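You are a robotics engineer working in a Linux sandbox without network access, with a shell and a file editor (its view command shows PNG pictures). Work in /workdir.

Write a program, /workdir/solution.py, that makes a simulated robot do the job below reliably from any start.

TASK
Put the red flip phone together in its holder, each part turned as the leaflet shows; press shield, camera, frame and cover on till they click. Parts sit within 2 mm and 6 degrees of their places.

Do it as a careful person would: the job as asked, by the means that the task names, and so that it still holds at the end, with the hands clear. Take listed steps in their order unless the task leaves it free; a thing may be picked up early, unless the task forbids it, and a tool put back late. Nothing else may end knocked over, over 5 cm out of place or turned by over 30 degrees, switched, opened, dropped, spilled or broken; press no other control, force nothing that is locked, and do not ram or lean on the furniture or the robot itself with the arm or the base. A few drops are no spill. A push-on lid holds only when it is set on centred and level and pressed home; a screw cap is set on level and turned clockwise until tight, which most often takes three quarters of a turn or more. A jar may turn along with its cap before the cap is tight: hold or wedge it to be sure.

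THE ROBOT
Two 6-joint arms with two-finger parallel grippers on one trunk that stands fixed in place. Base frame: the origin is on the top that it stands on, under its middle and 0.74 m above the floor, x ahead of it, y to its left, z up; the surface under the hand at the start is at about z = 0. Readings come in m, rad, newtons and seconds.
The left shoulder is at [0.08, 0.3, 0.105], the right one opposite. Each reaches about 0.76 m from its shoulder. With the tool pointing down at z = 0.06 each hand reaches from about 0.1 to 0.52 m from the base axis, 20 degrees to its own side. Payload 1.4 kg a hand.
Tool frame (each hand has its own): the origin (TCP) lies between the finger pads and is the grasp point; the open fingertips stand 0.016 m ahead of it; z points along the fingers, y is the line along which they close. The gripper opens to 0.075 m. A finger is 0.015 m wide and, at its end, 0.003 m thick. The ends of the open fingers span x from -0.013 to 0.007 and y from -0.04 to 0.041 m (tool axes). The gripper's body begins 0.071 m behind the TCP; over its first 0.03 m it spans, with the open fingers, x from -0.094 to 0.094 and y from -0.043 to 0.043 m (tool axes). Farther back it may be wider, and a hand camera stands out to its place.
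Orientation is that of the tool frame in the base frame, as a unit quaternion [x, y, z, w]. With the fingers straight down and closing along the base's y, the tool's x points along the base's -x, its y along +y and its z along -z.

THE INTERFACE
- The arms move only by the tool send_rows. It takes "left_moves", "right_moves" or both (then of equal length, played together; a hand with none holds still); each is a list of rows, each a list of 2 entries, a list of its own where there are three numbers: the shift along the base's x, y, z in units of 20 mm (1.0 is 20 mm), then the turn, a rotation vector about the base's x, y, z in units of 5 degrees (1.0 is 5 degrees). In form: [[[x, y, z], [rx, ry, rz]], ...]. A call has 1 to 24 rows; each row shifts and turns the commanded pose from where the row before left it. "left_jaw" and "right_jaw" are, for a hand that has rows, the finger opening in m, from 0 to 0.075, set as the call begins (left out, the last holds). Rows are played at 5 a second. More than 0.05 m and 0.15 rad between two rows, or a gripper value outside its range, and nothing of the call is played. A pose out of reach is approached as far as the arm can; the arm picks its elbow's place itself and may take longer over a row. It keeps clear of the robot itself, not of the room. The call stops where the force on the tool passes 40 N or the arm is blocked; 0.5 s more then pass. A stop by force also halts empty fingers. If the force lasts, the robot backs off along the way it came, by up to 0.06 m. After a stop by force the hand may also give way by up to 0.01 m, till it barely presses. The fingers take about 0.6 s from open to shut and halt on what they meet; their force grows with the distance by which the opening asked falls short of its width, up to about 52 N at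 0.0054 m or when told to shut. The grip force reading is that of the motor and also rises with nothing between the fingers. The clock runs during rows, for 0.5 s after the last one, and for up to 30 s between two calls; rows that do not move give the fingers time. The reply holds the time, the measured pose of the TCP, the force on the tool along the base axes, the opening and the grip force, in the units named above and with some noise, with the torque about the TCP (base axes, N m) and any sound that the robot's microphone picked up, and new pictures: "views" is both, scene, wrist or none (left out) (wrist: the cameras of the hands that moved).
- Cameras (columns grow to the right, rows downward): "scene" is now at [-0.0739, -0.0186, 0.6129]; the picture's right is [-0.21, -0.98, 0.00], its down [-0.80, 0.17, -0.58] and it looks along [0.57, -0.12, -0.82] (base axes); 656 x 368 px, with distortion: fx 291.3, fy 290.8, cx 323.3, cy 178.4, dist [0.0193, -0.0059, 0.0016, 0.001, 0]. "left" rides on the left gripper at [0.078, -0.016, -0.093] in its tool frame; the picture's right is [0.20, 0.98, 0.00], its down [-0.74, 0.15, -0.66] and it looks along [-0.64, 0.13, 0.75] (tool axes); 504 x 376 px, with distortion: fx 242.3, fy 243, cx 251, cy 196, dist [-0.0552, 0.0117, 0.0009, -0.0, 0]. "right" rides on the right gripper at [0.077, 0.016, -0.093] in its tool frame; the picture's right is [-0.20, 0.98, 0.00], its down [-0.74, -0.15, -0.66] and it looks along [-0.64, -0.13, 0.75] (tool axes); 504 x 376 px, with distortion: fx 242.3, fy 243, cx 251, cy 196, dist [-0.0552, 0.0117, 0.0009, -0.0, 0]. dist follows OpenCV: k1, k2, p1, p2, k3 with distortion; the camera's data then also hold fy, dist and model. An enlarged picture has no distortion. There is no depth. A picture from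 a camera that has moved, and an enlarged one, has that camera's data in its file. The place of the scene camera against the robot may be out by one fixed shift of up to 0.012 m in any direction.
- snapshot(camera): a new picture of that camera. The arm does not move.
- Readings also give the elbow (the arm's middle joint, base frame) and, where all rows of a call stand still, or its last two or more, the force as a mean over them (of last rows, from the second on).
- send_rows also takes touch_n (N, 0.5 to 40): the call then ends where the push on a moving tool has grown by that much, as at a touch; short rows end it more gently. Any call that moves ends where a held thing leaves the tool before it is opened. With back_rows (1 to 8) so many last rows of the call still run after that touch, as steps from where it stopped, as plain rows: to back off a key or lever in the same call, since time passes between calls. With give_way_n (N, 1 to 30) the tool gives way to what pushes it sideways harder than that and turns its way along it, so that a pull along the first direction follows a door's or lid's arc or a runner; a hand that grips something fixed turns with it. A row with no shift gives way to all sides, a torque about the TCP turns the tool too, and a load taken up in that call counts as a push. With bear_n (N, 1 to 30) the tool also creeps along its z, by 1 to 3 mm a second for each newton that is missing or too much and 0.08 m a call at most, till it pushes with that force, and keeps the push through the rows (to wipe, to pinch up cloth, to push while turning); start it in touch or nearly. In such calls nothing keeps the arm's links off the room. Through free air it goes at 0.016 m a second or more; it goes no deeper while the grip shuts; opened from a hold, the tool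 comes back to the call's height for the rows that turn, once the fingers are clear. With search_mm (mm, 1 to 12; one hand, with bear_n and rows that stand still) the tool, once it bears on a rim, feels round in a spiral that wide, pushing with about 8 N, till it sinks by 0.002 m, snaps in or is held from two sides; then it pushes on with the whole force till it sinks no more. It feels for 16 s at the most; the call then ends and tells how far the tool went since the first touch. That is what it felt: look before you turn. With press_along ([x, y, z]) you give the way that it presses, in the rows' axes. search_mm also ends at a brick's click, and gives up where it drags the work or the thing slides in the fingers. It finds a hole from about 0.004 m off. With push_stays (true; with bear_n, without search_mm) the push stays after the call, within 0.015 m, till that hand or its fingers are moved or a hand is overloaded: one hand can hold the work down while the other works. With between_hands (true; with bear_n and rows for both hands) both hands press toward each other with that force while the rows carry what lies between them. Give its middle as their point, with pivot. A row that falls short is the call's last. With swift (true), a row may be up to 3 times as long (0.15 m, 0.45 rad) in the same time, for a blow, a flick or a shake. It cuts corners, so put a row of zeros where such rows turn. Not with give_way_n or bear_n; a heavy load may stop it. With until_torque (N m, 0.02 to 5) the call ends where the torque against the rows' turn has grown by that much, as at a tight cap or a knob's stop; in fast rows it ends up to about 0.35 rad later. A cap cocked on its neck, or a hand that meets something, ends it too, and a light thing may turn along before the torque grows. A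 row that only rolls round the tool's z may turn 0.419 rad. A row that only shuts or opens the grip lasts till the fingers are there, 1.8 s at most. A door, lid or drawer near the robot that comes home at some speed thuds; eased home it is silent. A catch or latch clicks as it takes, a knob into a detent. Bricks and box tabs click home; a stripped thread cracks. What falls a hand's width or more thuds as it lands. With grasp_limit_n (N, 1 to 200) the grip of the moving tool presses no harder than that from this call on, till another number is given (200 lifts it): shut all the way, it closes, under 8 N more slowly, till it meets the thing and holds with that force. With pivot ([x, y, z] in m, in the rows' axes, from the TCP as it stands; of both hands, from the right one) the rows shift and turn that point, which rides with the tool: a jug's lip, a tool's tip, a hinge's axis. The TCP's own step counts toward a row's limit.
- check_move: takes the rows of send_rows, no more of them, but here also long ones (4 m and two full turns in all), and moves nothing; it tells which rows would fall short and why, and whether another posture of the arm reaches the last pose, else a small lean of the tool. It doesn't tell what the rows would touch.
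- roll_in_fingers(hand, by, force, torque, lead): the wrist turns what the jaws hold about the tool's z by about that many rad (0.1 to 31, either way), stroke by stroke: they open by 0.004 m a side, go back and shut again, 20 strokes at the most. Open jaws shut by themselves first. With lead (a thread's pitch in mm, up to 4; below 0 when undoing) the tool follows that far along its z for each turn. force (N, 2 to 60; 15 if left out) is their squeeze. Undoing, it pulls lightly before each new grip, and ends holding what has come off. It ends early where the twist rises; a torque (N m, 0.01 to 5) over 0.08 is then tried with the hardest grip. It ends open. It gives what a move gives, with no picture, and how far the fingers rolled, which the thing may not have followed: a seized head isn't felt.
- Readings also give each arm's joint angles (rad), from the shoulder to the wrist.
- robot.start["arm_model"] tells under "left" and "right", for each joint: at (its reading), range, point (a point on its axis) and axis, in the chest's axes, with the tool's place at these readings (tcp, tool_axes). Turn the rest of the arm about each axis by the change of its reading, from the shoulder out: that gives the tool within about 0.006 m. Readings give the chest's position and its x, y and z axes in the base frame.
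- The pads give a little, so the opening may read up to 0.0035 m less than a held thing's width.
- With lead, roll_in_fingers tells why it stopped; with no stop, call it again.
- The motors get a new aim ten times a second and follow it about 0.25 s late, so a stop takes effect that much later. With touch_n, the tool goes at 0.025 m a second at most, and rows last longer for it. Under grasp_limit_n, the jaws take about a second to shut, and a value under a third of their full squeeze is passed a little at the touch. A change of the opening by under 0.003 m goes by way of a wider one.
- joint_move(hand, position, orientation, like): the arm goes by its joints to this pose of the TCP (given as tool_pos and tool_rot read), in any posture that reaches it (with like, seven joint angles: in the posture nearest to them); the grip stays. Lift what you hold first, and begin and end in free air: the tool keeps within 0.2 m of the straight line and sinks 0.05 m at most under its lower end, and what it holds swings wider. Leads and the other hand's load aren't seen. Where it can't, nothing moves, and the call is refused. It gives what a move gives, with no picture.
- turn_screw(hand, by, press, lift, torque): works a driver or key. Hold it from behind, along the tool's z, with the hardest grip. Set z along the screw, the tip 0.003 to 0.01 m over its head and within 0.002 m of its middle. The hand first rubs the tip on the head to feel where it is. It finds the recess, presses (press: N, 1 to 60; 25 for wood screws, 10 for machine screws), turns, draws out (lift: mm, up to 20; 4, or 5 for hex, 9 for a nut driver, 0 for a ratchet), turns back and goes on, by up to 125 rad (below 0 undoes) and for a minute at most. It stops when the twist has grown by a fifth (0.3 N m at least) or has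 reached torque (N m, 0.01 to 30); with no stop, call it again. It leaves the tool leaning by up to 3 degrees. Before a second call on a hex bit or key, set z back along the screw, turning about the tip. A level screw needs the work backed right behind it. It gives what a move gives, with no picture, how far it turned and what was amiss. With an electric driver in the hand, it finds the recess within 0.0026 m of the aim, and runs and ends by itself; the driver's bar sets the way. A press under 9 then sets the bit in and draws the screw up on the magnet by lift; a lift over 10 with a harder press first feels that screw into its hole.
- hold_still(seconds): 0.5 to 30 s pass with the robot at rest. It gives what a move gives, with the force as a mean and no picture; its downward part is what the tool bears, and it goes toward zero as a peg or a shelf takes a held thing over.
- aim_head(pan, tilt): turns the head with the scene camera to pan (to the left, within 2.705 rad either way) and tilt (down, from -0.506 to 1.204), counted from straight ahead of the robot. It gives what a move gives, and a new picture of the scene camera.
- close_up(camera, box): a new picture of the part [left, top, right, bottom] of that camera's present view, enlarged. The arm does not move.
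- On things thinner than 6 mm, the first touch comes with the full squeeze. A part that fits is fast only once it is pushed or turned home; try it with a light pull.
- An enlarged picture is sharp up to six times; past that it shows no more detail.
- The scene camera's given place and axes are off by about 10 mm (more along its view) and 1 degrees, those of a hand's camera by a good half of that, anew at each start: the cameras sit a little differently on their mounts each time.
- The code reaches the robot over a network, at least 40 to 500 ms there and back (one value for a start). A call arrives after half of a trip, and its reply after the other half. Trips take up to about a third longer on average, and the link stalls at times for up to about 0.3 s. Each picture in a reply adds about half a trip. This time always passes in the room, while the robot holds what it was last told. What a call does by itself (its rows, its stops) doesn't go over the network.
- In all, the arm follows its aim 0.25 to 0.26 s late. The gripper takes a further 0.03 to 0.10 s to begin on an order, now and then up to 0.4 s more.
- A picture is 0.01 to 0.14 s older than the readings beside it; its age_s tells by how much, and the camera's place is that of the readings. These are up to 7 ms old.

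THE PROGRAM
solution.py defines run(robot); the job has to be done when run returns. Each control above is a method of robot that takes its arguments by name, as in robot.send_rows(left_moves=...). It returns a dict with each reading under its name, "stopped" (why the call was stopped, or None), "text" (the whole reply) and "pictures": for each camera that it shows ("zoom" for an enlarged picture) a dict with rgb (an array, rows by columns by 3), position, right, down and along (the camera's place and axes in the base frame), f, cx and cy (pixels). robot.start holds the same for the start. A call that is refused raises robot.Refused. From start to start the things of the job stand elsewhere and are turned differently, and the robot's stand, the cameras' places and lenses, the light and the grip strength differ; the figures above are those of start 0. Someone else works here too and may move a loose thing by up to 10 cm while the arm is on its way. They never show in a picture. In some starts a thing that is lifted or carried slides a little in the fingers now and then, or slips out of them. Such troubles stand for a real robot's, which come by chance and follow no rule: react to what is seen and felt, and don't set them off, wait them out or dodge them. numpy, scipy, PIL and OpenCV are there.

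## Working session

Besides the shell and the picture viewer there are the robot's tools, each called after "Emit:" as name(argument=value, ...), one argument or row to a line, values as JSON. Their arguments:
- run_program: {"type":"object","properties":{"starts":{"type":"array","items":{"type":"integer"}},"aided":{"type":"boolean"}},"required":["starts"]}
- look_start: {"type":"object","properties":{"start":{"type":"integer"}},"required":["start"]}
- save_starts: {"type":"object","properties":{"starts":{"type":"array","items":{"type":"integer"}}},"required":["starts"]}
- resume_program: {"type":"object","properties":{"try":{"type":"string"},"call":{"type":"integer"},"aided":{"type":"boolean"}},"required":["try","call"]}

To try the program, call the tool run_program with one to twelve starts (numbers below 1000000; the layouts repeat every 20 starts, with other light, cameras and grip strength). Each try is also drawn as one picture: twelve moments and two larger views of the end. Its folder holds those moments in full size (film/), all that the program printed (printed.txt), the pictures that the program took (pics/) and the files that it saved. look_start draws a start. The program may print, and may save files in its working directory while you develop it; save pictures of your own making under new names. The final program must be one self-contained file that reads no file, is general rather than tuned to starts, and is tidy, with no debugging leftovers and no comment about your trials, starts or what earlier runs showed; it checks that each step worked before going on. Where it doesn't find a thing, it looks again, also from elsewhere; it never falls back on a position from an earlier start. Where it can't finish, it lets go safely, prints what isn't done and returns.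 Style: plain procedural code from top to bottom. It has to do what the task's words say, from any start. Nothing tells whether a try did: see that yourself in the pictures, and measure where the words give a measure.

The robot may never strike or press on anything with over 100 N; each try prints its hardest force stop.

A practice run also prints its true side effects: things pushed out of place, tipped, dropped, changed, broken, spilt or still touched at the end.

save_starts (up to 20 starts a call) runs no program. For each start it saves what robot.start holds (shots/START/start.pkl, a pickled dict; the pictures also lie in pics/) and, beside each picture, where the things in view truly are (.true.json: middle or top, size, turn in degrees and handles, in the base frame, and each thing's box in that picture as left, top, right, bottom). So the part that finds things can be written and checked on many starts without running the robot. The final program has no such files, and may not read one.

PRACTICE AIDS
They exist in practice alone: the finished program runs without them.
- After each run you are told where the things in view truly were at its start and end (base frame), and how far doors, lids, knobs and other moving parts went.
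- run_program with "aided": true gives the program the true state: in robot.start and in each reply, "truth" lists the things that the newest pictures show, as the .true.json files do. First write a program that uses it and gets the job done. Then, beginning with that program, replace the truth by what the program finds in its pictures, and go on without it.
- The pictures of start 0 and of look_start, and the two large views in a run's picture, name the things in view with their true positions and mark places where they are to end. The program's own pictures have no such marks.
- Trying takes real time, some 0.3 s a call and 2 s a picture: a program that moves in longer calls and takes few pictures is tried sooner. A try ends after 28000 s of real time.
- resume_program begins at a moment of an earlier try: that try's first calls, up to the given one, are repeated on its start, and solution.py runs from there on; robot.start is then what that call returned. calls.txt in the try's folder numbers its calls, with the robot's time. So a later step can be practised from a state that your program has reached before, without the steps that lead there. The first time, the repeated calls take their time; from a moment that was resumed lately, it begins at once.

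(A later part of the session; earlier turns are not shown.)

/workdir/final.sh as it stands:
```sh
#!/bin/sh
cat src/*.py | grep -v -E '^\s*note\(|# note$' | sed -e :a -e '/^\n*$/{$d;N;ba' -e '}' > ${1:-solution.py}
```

```bash
cd /workdir && cat src/70_work.py
```

```text
# ---------------------------------------------------------------- the parts, in the leaflet's order
# base, seat: what a part sits on, and where. grip: x and z of the fingertips on it. squeeze: in N.
# Heights over the seat: rim, where the fingertips have to stop; lip, where the part lands if it is off.
# press: x of the place where it is pressed, for a part that clicks.

PARTS = {
    "housing": dict(base="holder", seat=pose(0, 0, 10), grip=(-3, 3), squeeze=25, rim=0, lip=2),
    "key mat": dict(base="housing", seat=pose(-14, 0, 7.5), grip=(-4, 0.8), squeeze=10, rim=8.2, lip=4),
    "board": dict(base="housing", seat=pose(0, 0, 11.5), grip=(-4, -1.3), squeeze=10, rim=1.5, lip=1.5),
    "shield": dict(base="board", seat=pose(22, 6, 1), grip=(-4.5, 1.3), squeeze=12, rim=0, lip=1.4, press=-1),
    "camera": dict(base="board", seat=pose(40, -13, 1.6), grip=(-4, 2.8), squeeze=12, rim=1.4, lip=1.4, press=-1),
    "sim": dict(base="board", seat=pose(-31, 0, 1), grip=(-4, -1.4), squeeze=5, rim=2.1, lip=2.1),
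    "frame": dict(base="housing", seat=pose(0, 0, 11.15), grip=(0, 2.5), squeeze=25, rim=0, lip=1.85, press=10),
    "ringer": dict(base="frame", seat=pose(35.05, 9.57, 5.1), grip=(-3.5, 2.1), squeeze=12, rim=3.9, lip=3.9),
    "battery": dict(base="frame", seat=pose(-20.15, 0, 2.3), grip=(-4, 2.8), squeeze=15, rim=6.6, lip=6.6),
    "cover": dict(base="frame", seat=pose(0, 0, 6.55), grip=(-4, 0.9), squeeze=15, rim=0, lip=2.4, press=0),
}
CARRY = 56  # height of the fingertips between places
STANCES = (270, 360), (200, 250), (120, 520)  # where the hands wait while the scene camera looks


def seat_of(job, name):
    """A part's place in the holder's axes."""
    return job["seated"][PARTS[name]["base"]] @ PARTS[name]["seat"]


def lodge(job, name, T):
    """Notes a part as seated at a pose in the holder's axes, as far as the play of its seat allows."""
    play = 0.15 if "press" in PARTS[name] else 0.6
    limit = play * np.array([1, 1, 0, 0, 0, 2.4 / SHAPES[name]["size"][0]])
    seat = seat_of(job, name)
    job["seated"][name] = seat @ from_twist(np.clip(to_twist(inv(seat) @ T), -limit, limit))


def latched(arm, name):
    return "press" in PARTS[name] and clicked(arm)


def forget_sounds(job):
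    for arm in job["arms"]:
        job["popped"] |= "pop" in arm["sounds"]
        arm["sounds"] = []


def at_height(T, height):
    return shifted(T, (0, 0, height - T[2, 3]))


def flat(T):
    return pose(*T[:3, 3], yaw_of(T))


def is_large(thing):
    """Whether one picture of the thing tells how far off it is and how it is tilted."""
    return max(thing["size"]) > 40


def yaw_play(name):
    """By how many degrees a fit may turn a part: the round ringer keeps whatever turn it has."""
    return 0.01 if name == "ringer" else 6


def turns_for(name, limit):
    return [0] if name == "ringer" else range(-limit, limit + 1, 3)


def gap(name, off):
    """By how much the worst corner of a part is off to a side, with the part's pose in the axes of its seat."""
    corners = SHAPES[name]["corners"][::2] * (name != "ringer")
    return np.abs(apply(off, corners) - corners)[:, :2].max()


# ---------------------------------------------------------------- choosing an arm


def grasp_of(name, lean, turn):
    """The hand's pose in a part's axes."""
    x, z = PARTS[name]["grip"]
    return pose(yaw=turn) @ pose(x, 0, z, 0, -lean)


def reaches(arm, hand):
    return arm["side"] * hand[1, 3] > -170 and all(joints_for(arm, at_height(hand, z))[1] > 7.5 for z in (5, 45))


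def choose_grasp(arms, name, places, turn=0):
    """The arm that holds a part most easily at all these poses, and its grasp; or None."""
    choices = []
    for arm in arms:
        for lean in range(4, 39, 2):
            grasp = grasp_of(name, lean, turn)
            if all(reaches(arm, flat(T) @ grasp) for T in places):
                choices.append((lean - arm["side"] * places[0][1, 3] / 15, arm, grasp))
                break
    return min(choices, key=lambda choice: choice[0])[1:] if choices else None


def plan_grasp(job, arms, name, T):
    """An arm and a grasp that take a part to its seat, else such as can at least move it; or None."""
    return (choose_grasp(arms, name, [T, job["holder"] @ seat_of(job, name)])
            or choose_grasp(arms, name, [T], 180) or choose_grasp(arms, name, [T]))


def park(arm, stance=STANCES[0]):
    if np.linalg.norm(step_between(arm["hand"], parking(arm, *stance))[:3]) > 20:
        rise(arm, CARRY)
        travel(arm, parking(arm, *stance))


def call_arm(job, arm):
    job["arm"] = arm
    for other in job["arms"]:
        if other is not arm:
            park(other)
    rise(arm, CARRY)


# ---------------------------------------------------------------- fetching a part


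def waiting(job, rest):
    """The parts that belong on a rest and are not yet in the phone, with their poses on it."""
    return {name: pose(0, y, REST_HEIGHT) for name, y in RESTS[rest].items() if name not in job["seated"]}


def look_around(job, stance):
    """Surveys the work place, and notes where the rests hold their parts."""
    for arm in job["arms"]:
        park(arm, stance)
    job["survey"] = survey(job["robot"])
    for rest in RESTS:
        if waiting(job, rest):
            score, T = spot(job["survey"], laden(rest, waiting(job, rest)), 0)[0]
            note("rest", score, T)
            if score > 0.5:
                job["places"].update({name: T @ place for name, place in waiting(job, rest).items()})


def find_holder(job):
    """Finds the holder in a survey, and then with each hand's camera."""
    thing = SHAPES["holder"]
    yellow_block = dict(thing, edges=thing["edges"][thing["edges"][:, 6] == YELLOW[0]])
    for stance in STANCES:
        look_around(job, stance)
        score, T = spot(job["survey"], thing, 0)[0]
        note("holder", score, T)
        if score < 0.5:
            continue
        job["holder"] = search(job["survey"], yellow_block, T, 3, [0, 180], 0.8)[0][1]
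        for arm in job["arms"]:
            call_arm(job, arm)
            travel(arm, job["holder"] @ pose(10, 0, CARRY + 10))
            T, share, _ = sight(look(arm, thing, job["holder"], 45), thing, job["holder"], range(-8, 9, 2))
            note("holder " + arm["name"], share, T)
            if share > 0.5:
                arm["holder"] = level(arm, T)
        if all("holder" in arm for arm in job["arms"]):
            return
    raise Mishap("the holder is nowhere to be seen")


def leads(job, name):
    """Poses at which a part may lie: where it was last known to be, then where new surveys show its like."""
    last = job["places"].get(name)
    if last is not None:
        yield last
    for stance in STANCES:
        look_around(job, stance)
        hits = spot(job["survey"], SHAPES[name], 6)
        for score, T in hits[:2]:
            note("lead", score, T)
            if score > max(0.5, hits[0][0] - 0.1):
                yield T if last is None else same_way(name, T, last)


def same_way(name, T, before):
    """Of the poses in which a symmetric part looks alike, the one that is turned least from before."""
    period = {"shield": 180, "camera": 90, "ringer": 1}.get(name, 360)
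    return T @ pose(yaw=period * round(wrap(yaw_of(before) - yaw_of(T)) / period))


def on_its_rest(job, view, name, guess):
    """A part's pose, and the laden rest in the part's axes, if the view shows it lying there; else None."""
    for rest in RESTS:
        parts = waiting(job, rest)
        if name in parts:
            place = sight(view, laden(rest, parts, parts[name]), guess, range(-6, 7, 2))[0]
            under = place @ inv(parts[name])
            outline_share = fit([view], SHAPES[rest], under, spread(0.1, 0.1, 0.1, 0.1), 0.7)[1]
            T, share, _ = track([view], SHAPES[name], place, spread(3, 0.003, 0.003, yaw_play(name)), turns_for(name, 12))
            note("on rest", share, inv(place) @ T, outline_share)
            if outline_share > 0.4 and share > 0.55:
                parts[name] = inv(under) @ T
                return T, laden(rest, parts, parts[name])
    return None


def recognise(job, arm, name, guess):
    """Looks for a part under the hand. Gives its pose and the thing to steer by, or None."""
    thing = SHAPES[name]
    view = look(arm, thing, guess, 45)
    found = on_its_rest(job, view, name, guess)
    if found:
        return level(arm, found[0]), found[1]
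    T, share, _ = sight(view, thing, guess, turns_for(name, 18 if is_large(thing) else 48))
    note("alone", share, T)
    if share > 0.4:
        T, share, _ = track([look(arm, thing, T, 9)], thing, T, spread(5, 5, 10, yaw_play(name)), turns_for(name, 3))
        note("closer", share, T)
    return (T, thing) if share > 0.55 else None


def fetch(job, name):
    """Finds a part and picks it up. After a miss it takes hold elsewhere, with another opening."""
    length, width, _ = SHAPES[name]["size"]
    aside = (0, 0, -0.38, 0.33, -0.2, 0.2, -0.38)[job["misses"] % 7] * length * is_large(SHAPES[name])
    for guess in leads(job, name):
        plan = plan_grasp(job, job["arms"], name, guess)
        if plan:
            arm, grasp = plan
            call_arm(job, arm)
            travel(arm, at_height(flat(guess) @ grasp, CARRY), opening=75)
            seen = recognise(job, arm, name, guess)
            if seen:
                job["places"][name] = seen[0]
                better = choose_grasp([arm], name, [seen[0], job["holder"] @ seat_of(job, name)])
                if better and abs(yaw_of(grasp)) < 90:
                    grasp = better[1]
                note("grasp " + arm["name"], 0, grasp)
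                send(arm, [STILL], width + ((18, 10) if is_large(seen[1]) else (10, 6))[job["misses"] % 2])
                job["misses"] += 1
                pick_up(job, arm, name, seen[1], pose(aside) @ grasp)
                job["misses"] -= 1
                return
    raise Mishap(f"the {name} is not to be found within reach")


def see_lying(arm, name, T, ground):
    """Measures a part anew that lies under the hand, together with its ground."""
    thing, alone = SHAPES[name], ground is SHAPES[name]
    view = look(arm, thing, T, 12 if alone or is_large(thing) else 30)
    T, share, _ = track([view], ground, T, spread(5, 5, 1, min(2, yaw_play(name)) if alone else 2))
    if share < 0.45:
        raise Mishap(f"the {name} is no longer where it was")
    return T if alone else level(arm, T)


def steer(job, arm, name, ground, goal, tolerance, bias):
    """Brings the hand to a pose in a lying part's axes, or as far down toward it as it gets."""
    for tries in range(14):
        T = job["places"][name]
        error = step_between(arm["hand"], within_reach(arm, T @ goal))
        note("pick", goal[2, 3], error, arm=arm)
        own = np.r_[error[:3] @ T[:3, :3], np.degrees(error[3:]) @ T[:3, :3]]
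        if arm["push"] > TOUCH and tries > 0 and own[2] < -7:
            break
        if arm["push"] > TOUCH and tries > 1:
            own[2] = max(own[2], 0)
        if (np.abs(own) < np.multiply(tolerance, 1 + tries / 12)).all():
            return
        correct(arm, error)
        job["places"][name] = shifted(see_lying(arm, name, shifted(T, -bias), ground), bias)
    raise Mishap(f"the fingers do not get round the {name}")


def pick_up(job, arm, name, ground, grasp):
    """Steers the open fingers down round a part, shuts them and lifts it.

    Beside a small part that lies alone they first feel for the ground. They sink by about 1 mm as they shut.
    """
    _, width, height = SHAPES[name]["size"]
    bias = np.zeros(3)
    steer(job, arm, name, ground, pose(z=height + 7) @ grasp, [3, 2.5, 4, 2, 2, 3], bias)
    if not is_large(ground):
        steer(job, arm, name, ground, at_height(grasp, 2), [2.5, 2, 1.5, 2, 2, 3], bias)
        gone = bear_down(arm, TOUCH, 9)
        T = see_lying(arm, name, job["places"][name], ground)
        if arm["push"] >= TOUCH:
            bias = (along_sight(arm, T, arm["hand"][:3, 3], T[:3, 2]) - T)[:3, 3]
            bias *= np.linalg.norm(bias) < 5
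        note("bias", gone, np.r_[bias, 0, 0, 0], arm=arm)
        settle(arm, upward(gone))
        job["places"][name] = shifted(see_lying(arm, name, T, ground), bias)
    steer(job, arm, name, ground, pose(z=0.9) @ grasp, [1.5, 0.7 if name == "sim" else 1.2, 0.5, 0.7, 1, 1.5], bias)
    before = arm["hand"]  # note
    send(arm, [STILL] * 5, width - 5, grasp_limit_n=PARTS[name]["squeeze"])
    held = inv(arm["hand"]) @ job["places"][name]
    note("shut", arm["opening"], inv(held), step_between(before, arm["hand"])[2], arm=arm)
    if not holds(arm, name):
        raise Mishap(f"the fingers have not shut on the {name}")
    job["held"], job["offers"] = shifted(held, (0, -held[1, 3], 0)), 0
    forget_sounds(job)
    rise(arm, CARRY)
    see_held(job, arm, name)


def holds(arm, name):
    return -3.5 < arm["opening"] - SHAPES[name]["size"][1] < 1.5


def see_held(job, arm, name):
    """Measures how the part sits in the hand. It may have slid or swung in the fingers.

    The phone's edges mislead a free fit of a small part, so over the phone it may only slide along the fingers.
    """
    thing, guess = SHAPES[name], arm["hand"] @ job["held"]
    guided = job["offers"] > 0 and not is_large(thing)
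    free = spread(2, 3, 6, yaw_play(name))
    for margin, swings, deviation, enough in ((7, [0], spread(0.1, 3, 0.5, 0.1) if guided else free, 0.55),
                                              (22, [0, -15, 15, -30, 30], free, 0.45)):
        if not holds(arm, name):
            break
        view = look(arm, thing, guess, margin)
        T, share, _ = max((track([view], thing, arm["hand"] @ pose(pitch=swing) @ job["held"], deviation,
                                 turns_for(name, 0 if guided else 3)) for swing in swings), key=lambda result: result[1])
        if guided:
            T = along_sight(arm, T, guess[:3, 3], arm["hand"][:3, 0])
        note("raw", share, inv(T) @ arm["hand"], arm["opening"])
        if share > enough:
            job["held"] = inv(arm["hand"]) @ T
            return
    raise Mishap(f"the {name} is not in the hand as it was")


def free_places(job, name):
    """Places on the bare mat for a part, the best first: roomy, and near to where it came from."""
    view, origin = job["survey"], job["places"][name]
    grid = np.stack(np.broadcast_arrays(np.arange(60, 520, 4)[:, None], np.arange(-480, 480, 4), 0), -1)
    top = sample(cv2.GaussianBlur(view["image"], (0, 0), 2), pixels(view, apply(inv(view["camera"]), grid)))
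    blueness = (top[..., 2] - top[..., 0]) / top.sum(2).clip(1)
    bare = blueness > np.percentile(blueness, [25, 85]).mean()
    shown = search(view, SHAPES[name], at_height(origin, 0), 30, [-4, 0, 4], 1.5)[0][1]
    bare |= (np.abs(apply(inv(shown), grid)[..., :2]) < np.array(SHAPES[name]["size"][:2]) / 2 + 14).all(2)
    room = 4 * cv2.distanceTransform(cv2.medianBlur(np.pad(bare, 3).astype(np.uint8), 5), cv2.DIST_L2, 5)[3:-3, 3:-3]
    merit = np.minimum(room, 85) - 0.05 * np.linalg.norm(grid - shown[:3, 3], axis=2)
    for centre, radius in [(arm["points"][0], 195) for arm in job["arms"]] + [(place, 50) for place in job["shunned"]]:
        merit[np.linalg.norm((grid - centre)[..., :2], axis=2) < radius] = -np.inf
    best = np.argsort(-merit[::4, ::4].ravel())[:150]
    return grid[::4, ::4].reshape(-1, 3)[best] + origin[:3, 3] - shown[:3, 3]


def put_down(job, arm, name):
    """Lays the held part on the mat, turned so that it can be taken from there to its seat."""
    for place in free_places(job, name):
        for yaw in sorted(range(-150, 151, 15), key=abs):
            T = pose(*place, yaw)
            if reaches(arm, T @ inv(job["held"])) and all(
                    choose_grasp(job["arms"], name, [T @ pose(yaw=play)]) for play in (-12, 12)):
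                note("put down", 0, T)
                job["shunned"].append(place)
                travel(arm, at_height(T @ inv(job["held"]), CARRY), pace=GENTLE)
                settle(arm, step_between(arm["hand"], at_height(T, 10) @ inv(job["held"])))
                bear_down(arm, TOUCH + 2, 28)
                let_go(job, arm, name)
                job["shunned"].pop()
                return
    raise Mishap(f"there is no room to put the {name} down")


def let_go(job, arm, name):
    if not latched(arm, name):
        ease_off(arm)
    job["places"][name], job["held"] = flat(arm["hand"] @ job["held"]), None
    send(arm, [STILL] * 3, SHAPES[name]["size"][1] + 6)
    rise(arm, CARRY)


# ---------------------------------------------------------------- fitting a part


def assembly(job, name, off):
    """The holder with the parts seated so far. A part that lies loose in it, off its seat, only hides what is under it."""
    parts = [(SHAPES[other], T) for other, T in job["seated"].items() if other != "holder"]
    if off is not None:
        size = np.add(SHAPES[name]["size"], [2, 2, 1])
        parts.append((make_thing(size, [np.zeros((0, 11))], [box(0, 0, *size)]), seat_of(job, name) @ off))
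    return piled(SHAPES["holder"], parts)


def see_phone(job, arm, name, off=None):
    """Measures the holder against the hand and the seated parts against the holder. Gives the pose of a part's seat.

    That part is in the hand, or lies at a pose off its seat.
    """
    rigid, results = assembly(job, name, off), []
    loose = dict(rigid, play=[0.3] + [0.08] * (len(job["seated"]) - 1))
    for margin in (10, 30):
        view = look(arm, SHAPES["holder"], arm["holder"], margin)
        if off is None:
            view = without(view, SHAPES[name], arm["hand"] @ job["held"])
        if results:
            T = sight(view, rigid, arm["holder"], range(-8, 9, 2))[0]
        else:
            T = track([view], rigid, arm["holder"], spread(5, 5, 1, 2))[0]
        results.append(fit([view], loose, T, spread(5, 5, 1, 2), 1.4))
        if results[-1][1] > 0.55:
            break
    T, share, slides = max(results, key=lambda result: result[1])
    if share < 0.4:
        raise Mishap("the holder is not in sight")
    slides = [pose(x, y, 0, np.degrees(turn)) for x, y, turn in slides]
    arm["holder"] = level(arm, T) @ slides[0]
    for other, slide in zip(PARTS, slides[1:]):
        lodge(job, other, inv(slides[0]) @ slide @ job["seated"][other])
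    return arm["holder"] @ seat_of(job, name)


def set_in(job, arm, name):
    """Carries the held part over its seat, lowers it again and again till it has landed true, and lets go."""
    part = PARTS[name]
    travel(arm, at_height(arm["holder"] @ seat_of(job, name) @ inv(job["held"]), CARRY), pace=GENTLE)
    home = 0.4 if "press" in part else part["lip"] - 1.1
    landings = pushes = 0
    for tries in range(32):
        see_held(job, arm, name)
        seat = see_phone(job, arm, name)
        off = inv(seat) @ arm["hand"] @ job["held"]
        tips = apply(inv(job["held"]), [[x, y * arm["opening"] / 2, 0] for x in (0, 14) for y in (-1, 1)])
        lowest = max(part["rim"] - tips[:, 2].min(), 0)
        height, error = off[2, 3], gap(name, off)
        note("set", lowest, off, error, arm=arm)
        sunk = height < part["lip"] - 1.1 and error < 1.2
        true = lowest - 2.3 < height < max(lowest, part["lip"]) + 0.8 and error < 0.3 + 0.025 * landings
        may_sink = lowest < part["lip"] - 1.2 and pushes < 3
        if latched(arm, name) or (height < home and error < 1.2) or ((true or sunk) and not may_sink):
            return let_go(job, arm, name)
        if may_sink and (sunk or height < part["lip"] + 1.5 and error < 0.55):
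            gone = bear_down(arm, 15, 9) if "press" in part else bear_down(arm, TOUCH, 4)
            pushes += 1
            off = inv(see_phone(job, arm, name)) @ arm["hand"] @ job["held"]
            note("pushed", gone, off, gap(name, off), arm=arm)
            if latched(arm, name) or off[2, 3] < home and gap(name, off) < 1.2:
                return let_go(job, arm, name)
            settle(arm, upward(gone))
            continue
        aim = inv(seat) @ within_reach(arm, seat @ inv(job["held"])) @ job["held"]
        aim[:3, 3] = 0
        near = tries > 0 and error < 3 and tilt_of(inv(aim) @ off) < 1.5 + 0.2 * tries and height < 18
        landings += near
        correct(arm, step_between(arm["hand"], seat @ at_height(aim, lowest - 1.2 if near else 13) @ inv(job["held"])))
    raise Mishap(f"the {name} does not come to its seat")


def inspect(job, arm, name):
    """Looks at a part in the phone from two sides. Gives its pose in the axes of its seat, or None."""
    thing, views = SHAPES[name], []
    for yaw in (-60, 0):
        travel(arm, at_height(arm["holder"] @ seat_of(job, name) @ pose(yaw=arm["side"] * yaw), CARRY), opening=75)
        seat = see_phone(job, arm, name, np.eye(4))
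        view = look(arm, thing, seat, 12)
        holder = fit([view], assembly(job, name, np.eye(4)), arm["holder"], spread(0.2, 0.2, 0.05, 0.05), 1)[0]
        views.append(dict(view, camera=inv(holder @ seat_of(job, name)) @ view["camera"]))
    off, share, _ = track(views, thing, np.eye(4), spread(5, 5, 8, yaw_play(name)), turns_for(name, 12))
    note("result", share, off, gap(name, off))
    return off if share > 0.45 else None


def touch_down(job, arm, name, off, x, opening=1):
    """Brings the fingertips to just over a part in the phone, at this x on it."""
    point = apply(off, [x, 0, SHAPES[name]["size"][2]])
    seat = arm["holder"] @ seat_of(job, name)
    send(arm, [STILL] * 2, opening)
    height, tolerance = 9, 2.5 if is_large(SHAPES[name]) else 1.2
    for tries in range(12):
        goal = shifted(within_reach(arm, seat @ pose(*point + [0, 0, 25], 0, -15)), (0, 0, height - 25))
        error = step_between(arm["hand"], goal)
        note("touch", height, error, arm=arm)
        aside = np.abs(error[:2]).max()
        if height < 9 and aside < tolerance + 0.1 * tries and (error[2] > -2.5 or arm["push"] > TOUCH):
            return
        if height == 9 and aside < 3 and error[2] > -6:
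            height, error = 1.5, error + upward(-7.5)
        correct(arm, error)
        seat = see_phone(job, arm, name, off)
    raise Mishap(f"the fingertips do not get onto the {name}")


def nudge(job, arm, name, off, lead):
    """Slides a part that has caught on a rim toward its seat, with a light touch on its worse end.

    The soft arm has to be led by some mm more than the part is to move. The frame is touched astride its window.
    """
    ends = np.array([[-0.2, 0, 0], [0.2, 0, 0]]) * SHAPES[name]["size"][0] * is_large(SHAPES[name])
    ways = ends - apply(off, ends)
    worse = np.argmax(np.abs(ways[:, 1]))
    touch_down(job, arm, name, off, ends[worse, 0], 39 if name == "frame" else 1)
    way = ways[worse, :2] + lead * np.clip(2 * ways[worse, :2], -1, 1)
    note("nudge", 0, np.r_[way, 0, 0, 0, 0], arm=arm)
    before = arm["hand"]  # note
    send(arm, [STILL] * 4 + straight(np.r_[arm["holder"][:3, :2] @ way, 0, 0, 0], 1.5), bear_n=3, press_along=[0, 0, -1])
    note("slid", 0, step_between(before, arm["hand"]), arm=arm)
    rise(arm, CARRY)


def press(job, arm, name, off):
    """Presses a part till it clicks; a long one on after that, so that it is down at both ends."""
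    touch_down(job, arm, name, off, PARTS[name]["press"])
    bear_down(arm, 10 if clicked(arm) else 20, 28)
    if is_large(SHAPES[name]):
        bear_down(arm, 24, 24)
    note("press", clicked(arm), inv(arm["holder"] @ seat_of(job, name)) @ arm["hand"], arm=arm)
    rise(arm, CARRY + 10)


def bed_in(job, arm, name):
    """Gets a part that lies in the phone fully into its seat. Tells whether that could be done.

    A click may go unheard, so a part also counts as latched if it stays down after a full press.
    The camera would latch askew as well, so it is never slid, and is pressed only if it lies square.
    """
    part, thing = PARTS[name], SHAPES[name]
    nudges, pressed = 0, False
    for tries in range(10):
        off = inspect(job, arm, name)
        if off is None:
            break
        job["places"][name] = arm["holder"] @ seat_of(job, name) @ off
        highest = apply(off, thing["corners"][::2])[:, 2].max()
        near = gap(name, off) < (2.5 if is_large(thing) else 1.6)
        down = near and -1.2 < highest < np.clip(0.6 * part["lip"], 1.1, 1.7) + 0.08 * min(tries, 5)
        if "press" in part:
            down &= off[2, 3] < 0.6 + 0.25 * clicked(arm) and (pressed or clicked(arm) and not is_large(thing))
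        if down:
            lodge(job, name, seat_of(job, name) @ off)
            return True
        pressed = "press" in part and near and not pressed
        if name == "camera":
            pressed = pressed and abs(yaw_of(off)) < 3.3 or near and (clicked(arm) or off[2, 3] < 0.5)
        if pressed:
            press(job, arm, name, off)
        elif name != "camera" and gap(name, off) < 7 and nudges < 4:
            nudge(job, arm, name, off, 6 + 2.5 * nudges)
            nudges += 1
        else:
            break
    return False


def press_again(job, arm, name):
    """After a pop, presses the latched parts anew that lie open beside or under the part just fitted."""
    for other, part in PARTS.items():
        if other == name:
            break
        if "press" in part and name != "cover" and PARTS[name]["base"] in (other, part["base"]):
            forget_sounds(job)
            press(job, arm, other, np.eye(4))
    forget_sounds(job)
    job["popped"] = False


# ---------------------------------------------------------------- the job


def advance(job, name):
    """Takes the next step with a part, going by where it is now."""
    arm, held = job["arm"], job["held"]
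    seat = job["holder"] @ seat_of(job, name)
    if name in job["seated"]:
        press_again(job, arm, name)
    elif held is None:
        at_seat = name in job["places"] and np.linalg.norm((job["places"][name] - seat)[:2, 3]) < 45
        if not (at_seat and bed_in(job, arm, name)):
            fetch(job, name)
    elif abs(yaw_of(held)) < 90 and job["offers"] < 3:
        job["offers"] += 1
        set_in(job, arm, name)
    else:
        put_down(job, arm, name)


def recover(job, name):
    """After a mishap: notes whether the part is still held, and gets the hand clear."""
    arm = job["arm"]
    send(arm, [STILL] * 2)
    if job["held"] is not None and not holds(arm, name):
        job["places"][name], job["held"] = at_height(flat(arm["hand"] @ job["held"]), 10), None
    if job["held"] is None and arm["opening"] > 3:
        send(arm, [STILL] * 2, max(arm["opening"], SHAPES[name]["size"][1]) + 6)
    rise(arm, CARRY)


def fit_part(job, name):
    job["misses"], upset = 0, False
    for _ in range(24):
        try:
            (recover if upset else advance)(job, name)
            upset = False
        except (Mishap, job["robot"].Refused) as trouble:
            print(f"{name}: {trouble}")
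            upset = not upset
        if name in job["seated"] and not upset:
            forget_sounds(job)
            if not job["popped"]:
                return
    raise Mishap(f"the {name} could not be fitted")


def make_job(robot):
    """What is known of the work.

    places: where loose parts lie. seated: poses in the holder's axes. held: the held part's pose in the hand's axes.
    misses: failed grasps at the present part. offers: tries to set it in since it was grasped.
    """
    arms = [make_arm(robot, name) for name in ("left", "right")]
    return {"robot": robot, "arms": arms, "arm": arms[0], "places": {}, "seated": {"holder": np.eye(4)}, "held": None,
            "misses": 0, "offers": 0, "shunned": [], "popped": False}


def prepare(job):
    for _ in range(3):
        try:
            for arm in job["arms"]:
                find_fingertips(arm)
            return find_holder(job)
        except (Mishap, job["robot"].Refused) as trouble:
            print(trouble)
    raise Mishap("the work place could not be made out")


def clear_hands(job, name):
    """Lays down what is still held, and takes both hands out of the way."""
    for attempt in range(4):
        try:
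            if job["held"] is not None and attempt < 2:
                put_down(job, job["arm"], name)
            elif job["held"] is not None:
                bear_down(job["arm"], TOUCH + 2, 70)
                let_go(job, job["arm"], name)
            for arm in job["arms"]:
                park(arm)
            return
        except (Mishap, job["robot"].Refused) as trouble:
            print(trouble)


def run(robot):
    job, name = make_job(robot), None
    try:
        prepare(job)
        for name in PARTS:
            fit_part(job, name)
    except (Mishap, robot.Refused) as trouble:
        print(trouble)
    clear_hands(job, name)
    undone = [name for name in PARTS if name not in job["seated"]]
    print("Not fitted: " + ", ".join(undone) if undone else "The phone is put together.")
```

```bash
cd /workdir && cat src/50_arm.py src/60_look.py
```

```text
# ---------------------------------------------------------------- moving an arm
# Hand axes: origin between the fingertips' corners on the camera's side, x away from the camera,
# y along the jaws, z up the fingers.

TIPS = pose(2, 0, 16, pitch=180)
JOINTS = [0, 1, 3, 4, 5, 6]
STILL = np.zeros(6)
BRISK, GENTLE = 0.09, 0.05  # rad a row for the fastest joint
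TOUCH = 6  # an upward force over this many N is more than the joints' friction
WRIST = 3  # this joint's command runs far ahead of its reading, so it cannot use all its range


class Mishap(Exception):
    """A step has not worked and has to be begun anew."""


def make_arm(robot, name):
    model = robot.start["arm_model"][name]
    chest = np.array(robot.start["chest position"])
    tool = pose(*1000 * (chest + model["tcp"]))
    tool[:3, :3] = Rotation.from_matrix(np.transpose(model["tool_axes"])).as_matrix()
    axes = np.array(model["axis"])[JOINTS]
    arm = {"robot": robot, "name": name, "side": 1 if name == "left" else -1, "lens": robot.start["pictures"][name],
           "points": 1000 * (chest + np.array(model["point"])[JOINTS]), "at": np.array(model["at"])[JOINTS],
           "axes": axes / np.linalg.norm(axes, axis=1, keepdims=True), "range": np.array(model["range"])[JOINTS],
           "home": tool @ TIPS, "skew": np.eye(3), "sounds": []}
    arm["range"][WRIST] *= 0.93
    take_readings(arm, robot.start)
    arm["eye"] = inv(arm["hand"]) @ as_view(arm["lens"])["camera"]
    return arm


def take_readings(arm, reply):
    """The hand's pose is the one read, turned by the skew that the pictures have shown."""
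    name = arm["name"]
    tool = pose(*1000 * np.array(reply[name + "_tool_pos"]))
    tool[:3, :3] = Rotation.from_quat(reply[name + "_tool_rot"]).as_matrix()
    arm["hand"] = turned(tool @ TIPS, arm["skew"])
    arm["opening"] = 1000 * reply[name + "_grip_width"]
    arm["push"] = reply[name + "_ft_force"][2]


def forward(arm, angles):
    """The hand's pose at these joint angles, and its slopes by them."""
    T, points, axes = np.eye(4), [], []
    for point, axis, angle in zip(arm["points"], arm["axes"], angles - arm["at"]):
        points.append(apply(T, point))
        axes.append(T[:3, :3] @ axis)
        joint = from_twist(np.r_[0, 0, 0, axis * angle])
        joint[:3, 3] = point - apply(joint, point)
        T = T @ joint
    T = turned(T @ arm["home"], arm["skew"])
    return T, np.c_[np.cross(axes, T[:3, 3] - points), axes].T


def bearing(arm, T):
    x, y = T[:2, 3] - arm["points"][0, :2]
    return np.degrees(np.arctan2(y, x))


def joints_for(arm, goal):
    """Joint angles for a hand pose, and by how many degrees they keep clear of their limits."""
    swing = bearing(arm, goal)
    angles = np.radians([-arm["side"] * swing, 25, 80, 70, 90, -arm["side"] * wrap(swing - yaw_of(goal))])
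    for _ in range(30):
        T, slopes = forward(arm, angles)
        change = np.linalg.lstsq(slopes, step_between(T, goal), rcond=None)[0]
        angles = angles + change / max(1.0, np.abs(change).max() / 0.4)
        if np.abs(change).max() < 1e-4:
            return angles, np.degrees(np.minimum(angles - arm["range"][:, 0], arm["range"][:, 1] - angles).min())
    return angles, -90.0


def within_reach(arm, goal):
    """The pose with the fingers leaned outward just enough for the wrist."""
    across = pose(yaw=bearing(arm, goal))[:3, 1]
    for lean in range(50):
        leaned = turned(goal, Rotation.from_rotvec(-np.radians(lean) * across).as_matrix())
        if joints_for(arm, leaned)[1] > 3:
            return leaned
    raise Mishap("a place is out of reach")


def send(arm, steps, opening=None, **options):
    """Plays steps of the fingertips (shift and rotation vector, base axes), one a row."""
    rows, hand = [], arm["hand"]
    for step in steps:
        after = shifted(turned(hand, Rotation.from_rotvec(step[3:]).as_matrix()), step[:3])
        row = step_between(*[turned(T, arm["skew"].T) @ inv(TIPS) for T in (hand, after)])
        rows.append([(row[:3] / 20).round(6).tolist(), (np.degrees(row[3:]) / 5).round(6).tolist()])
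        hand = after
    if opening is not None:
        options[arm["name"] + "_jaw"] = float(np.clip(opening, 0, 75)) / 1000
    for first in range(0, len(rows), 24):
        reply = arm["robot"].send_rows(**{arm["name"] + "_moves": rows[first:first + 24]}, **options)
        take_readings(arm, reply)
        arm["sounds"] += re.findall("snap|click|pop", reply.get("heard") or "")
        if "out of reach" in reply["text"]:
            arm["range"][WRIST, 1] = max(arm["range"][WRIST, 1] - 0.03, 1.3)
            raise Mishap("the arm fell short")
        if reply["stopped"]:
            raise Mishap(reply["stopped"])


def clicked(arm):
    """Whether more latches were heard to take than to pop open."""
    return len(arm["sounds"]) > 2 * arm["sounds"].count("pop")


def straight(step, pace=20):
    """A step cut into rows of at most so many mm."""
    count = int(max(np.linalg.norm(step[:3]) / pace, np.linalg.norm(step[3:]) / 0.1)) + 1
    return [np.asarray(step, float) / count] * count


def upward(height):
    return np.array([0, 0, height, 0, 0, 0], float)


def travel(arm, goal, pace=BRISK, **options):
    """Swings the hand to a pose in free air, turning the wrist the way its range allows."""
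    goal = within_reach(arm, goal)
    for _ in range(3):
        start, end = joints_for(arm, arm["hand"])[0], joints_for(arm, goal)[0]
        path = [forward(arm, angles)[0] for angles in np.linspace(start, end, int(np.abs(end - start).max() / pace) + 2)]
        for T, height in zip(path, np.linspace(arm["hand"][2, 3], goal[2, 3], len(path))):
            T[2, 3] = height
        send(arm, [row for A, B in zip(path, path[1:]) for row in straight(step_between(A, B), 45)] + [STILL], **options)
        left = step_between(arm["hand"], goal)
        if np.linalg.norm(left[:3]) < 12 and np.linalg.norm(left[3:]) < 0.1:
            return
    raise Mishap("the arm did not get to its goal")


def settle(arm, step):
    """Makes a step by way of a point 14 mm over its end, so that every joint's slack lies the same way."""
    rock = np.r_[0, 0, 0, apply(pose(yaw=bearing(arm, arm["hand"])), [0.035, 0, -0.03])]
    lift = np.clip(step[2] + 14, 0, 11)
    send(arm, [upward(lift), *straight(step + upward(14 - lift) + rock), STILL, -rock, STILL,
               *map(upward, (-6, -3.5, -1.5, -1, -1, -1))])


def correct(arm, error):
    """Makes good an error; a small one only in part, as some of it is chance. In touch it pushes no harder."""
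    size = np.abs(np.r_[error[:3], 2 * np.degrees(error[3:])])
    step = error * np.interp(size, [2, 6], [0.45, 1])
    if arm["push"] > TOUCH:
        step[2] = max(step[2], (arm["push"] - TOUCH) / 3)
    settle(arm, step)


def rise(arm, height):
    """Lifts the fingertips to a height, gently at first, and leans them if the wrist needs it."""
    way = height - arm["hand"][2, 3]
    if way > 3:
        rest = step_between(arm["hand"], within_reach(arm, shifted(arm["hand"], (0, 0, way + 3)))) - upward(min(way, 10))
        send(arm, straight(upward(min(way, 10)), 4) + straight(rest, 12) + [STILL])


def bear_down(arm, force, depth):
    """Goes down, by so many mm at most, till the hand pushes with this force or something clicks.

    Gives how far it went.
    """
    gone, sounds = 0.0, len(arm["sounds"])
    while gone < depth and arm["push"] < force and len(arm["sounds"]) == sounds:
        way = np.clip((force - arm["push"]) / 4, 1.2, 4)
        send(arm, straight(upward(-way), 1.5) + [STILL])
        gone += way
    return gone


def ease_off(arm):
    for _ in range(8):
        if arm["push"] > TOUCH:
            send(arm, straight(upward(1 + (arm["push"] - TOUCH) / 2), 1.5))


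# ---------------------------------------------------------------- looking


def close_up(robot, camera, lens, directions):
    """An enlarged view that takes in these directions (x/z and y/z in the camera's axes)."""
    square = np.minimum(np.sum(directions ** 2, 1, keepdims=True), 2)
    uv = lens["f"] * directions * (1 + lens["dist"][0] * square + lens["dist"][1] * square ** 2)
    size = np.array(lens["rgb"].shape[1::-1])
    low = np.clip(uv.min(0) + [lens["cx"], lens["cy"]], 0, size - 40)
    high = np.clip(uv.max(0) + [lens["cx"], lens["cy"]], low + 40, size)
    return as_view(robot.close_up(camera=camera, box=[int(v) for v in (*low, *high)])["pictures"]["zoom"])


def photograph(arm, points, margin):
    """A hand camera's view of these points and of a margin round them."""
    camera = arm["hand"] @ arm["eye"]
    points = apply(inv(camera), points)
    points = np.vstack([points + [x, y, 0] for x in (-margin, margin) for y in (-margin, margin)])
    view = close_up(arm["robot"], arm["name"], arm["lens"], points[:, :2] / np.maximum(points[:, 2:], 1))
    return dict(view, camera=camera)


def look(arm, thing, guess, margin):
    """A hand camera's view of a thing, with the fingers masked."""
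    view = photograph(arm, apply(guess, thing["corners"]), margin)
    for side in (1, -1):
        for sections in zip(FINGER, FINGER[1:]):
            hull = [[x, side * (arm["opening"] / 2 + y), z]
                    for z, x0, x1, thickness in sections for x in (x0, x1) for y in (0.5, thickness)]
            hide(view, apply(inv(arm["eye"]), hull), 0.3)
    return view


def level(arm, T):
    """Takes a thing just seen as level, which corrects the hand's skew. Gives the thing's new pose."""
    righting = Rotation.from_rotvec(np.cross(T[:3, 2], [0, 0, 1])).as_matrix()
    relative = inv(arm["hand"]) @ T
    arm["skew"], arm["hand"] = righting @ arm["skew"], turned(arm["hand"], righting)
    return arm["hand"] @ relative


def along_sight(arm, T, point, normal):
    """A pose slid along the hand camera's line of sight into a plane. A small thing's size hardly tells its distance."""
    ray = T[:3, 3] - (arm["hand"] @ arm["eye"])[:3, 3]
    return shifted(T, ray * ((point - T[:3, 3]) @ normal) / (ray @ normal))


def parking(arm, x=270, y=360, yaw=0):
    return pose(x, arm["side"] * y, 115, arm["side"] * yaw)


def see_fingertips(arm, guess, reach):
    """Seeks both open fingertips within so many mm of a guess. Gives their pose and the share of edges that agree."""
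    edges = mirrored(moved(fingertip_shape(), pose(y=37.5)), 1)
    views, hits, results = [], [], []
    for side in (1, -1):
        tip = make_thing((0, 0, 0), [moved(edges[side * edges[:, 1] > 0], pose(y=-37.5 * side))])
        views.append(photograph(arm, [apply(guess, [0, 37.5 * side, 0])], reach + 6))
        hits.append([T[:3, 3] for _, T in search(views[-1], tip, guess @ pose(y=37.5 * side), reach, [0], 0.25, 4)])
    eye = views[0]["camera"][:3, 3]
    for a in hits[0]:
        for b in hits[1]:
            shift = eye + ((a + b) / 2 - eye) * 75 / np.linalg.norm(a - b) - guess[:3, 3]
            results.append(fit(views, make_thing((0, 0, 0), [edges]), shifted(guess, shift), spread(3, 3, 0.05, 1), 1)[:2])
    return max(results, key=lambda result: result[1])


def find_fingertips(arm):
    """Measures where the camera truly sits against the open fingertips."""
    nominal = pose(-0.8, 0, 1.7, pitch=-35) @ pose(yaw=180)
    for x, y, yaw in ((250, 300, -80), (220, 250, -50), (300, 300, -100), (300, 200, 0), (220, 200, 40), (350, 250, -60)):
        travel(arm, parking(arm, x, y, yaw), opening=75)
        T, _ = see_fingertips(arm, arm["hand"] @ nominal @ pose(3), 24)
        T, share = see_fingertips(arm, T, 8)
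        if share > 0.7:
            arm["eye"] = nominal @ inv(T) @ arm["hand"] @ arm["eye"]
            return
    raise Mishap(f"the {arm['name']} camera does not find its fingertips")


def survey(robot):
    """One sharp view of the whole work place, stitched from enlarged pictures of the scene camera."""
    lens = robot.aim_head(pan=0.0, tilt=1.0)["pictures"]["scene"]
    whole = dict(as_view(lens), image=np.zeros((720, 1900, 3), np.float32), hidden=np.zeros((720, 1900), np.uint8),
                 f=1100.0, centre=np.array([950.0, 290.0]))
    for left in (0, 633, 1266):
        for top in (0, 358):
            corners = np.array([[left + u, top + v] for u in (-3, 637) for v in (-3, 365)])
            tile = close_up(robot, "scene", lens, (corners - whole["centre"]) / whole["f"])
            scale = whole["f"] / tile["f"]
            warp = np.c_[scale * np.eye(2), whole["centre"] - scale * tile["centre"]]
            cv2.warpAffine(tile["image"], warp, (1900, 720), whole["image"], cv2.INTER_LINEAR, cv2.BORDER_TRANSPARENT)
    return whole


def spot(view, thing, height):
    """The likeliest (score, pose) pairs for a thing in the survey, the best first."""
    longest = max(thing["size"])
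    cell = np.clip(longest / 45, 0.9, 3)
    turns = np.arange(0, 360, np.clip(round(300 / longest), 2, 10))
    found = [hit for y in (-375, -225, -75, 75, 225, 375)
             for hit in search(view, thing, pose(300, y, height), (240, 78), turns, cell)]
    closer = [turn + half for turn in (-3, -1.5, 0, 1.5, 3) for half in (0, 180)]
    return sorted((search(view, thing, T, 6, closer, max(cell / 2, 0.7))[0] for _, T in found), key=lambda hit: -hit[0])


def laden(rest, parts, origin=np.eye(4)):
    """A rest with parts at their poses on it as one thing, with its axes at a pose on the rest."""
    thing = piled(SHAPES[rest], [(SHAPES[name], T) for name, T in parts.items()])
    return dict(thing, edges=moved(thing["edges"], inv(origin)), boxes=thing["boxes"] - np.tile(origin[:3, 3], 2))


def without(view, thing, T):
    """The view with a thing at pose T masked."""
    view = dict(view, hidden=view["hidden"].copy())
    hide(view, apply(inv(view["camera"]) @ T, thing["corners"]), 0.6)
    return view


def sight(view, thing, guess, turns):
    """Fits a thing whose pose is only roughly known."""
    cell = np.clip(max(thing["size"]) / 60, 0.6, 1.8)
    hits = [search(view, thing, shifted(guess, (0, 0, z)), 45, turns, cell)[0] for z in (-21, -14, -7, 0, 7, 14)]
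    return max((fit([view], thing, T, spread(10, 10, 4, 5), 3.5 * cell) for _, T in hits), key=lambda result: result[1])


def track(views, thing, guess, deviation, turns=(-2, 0, 2)):
    """Fits a thing whose pose is known to a few mm."""
    cell = np.clip(max(thing["size"]) / 80, 0.4, 1.2)
    found = search(views[-1], thing, guess, 10, turns, cell)[0][1]
    results = [fit(views, thing, T, deviation, reach * cell) for T, reach in ((guess, 2), (found, 2), (found, 5))]
    return results[np.argmax([result[1] for result in results] + np.array([0.04, 0, 0]))]
```

```bash
cd /workdir && cp -r src tmp/src_ctx7 && ./final.sh && python3 -m py_compile solution.py && wc solution.py && grep -n "note" solution.py | head
```

```text
 1399  8547 63978 solution.py
902:    """Surveys the work place, and notes where the rests hold their parts."""
1325:    """After a mishap: notes whether the part is still held, and gets the hand clear."""
```

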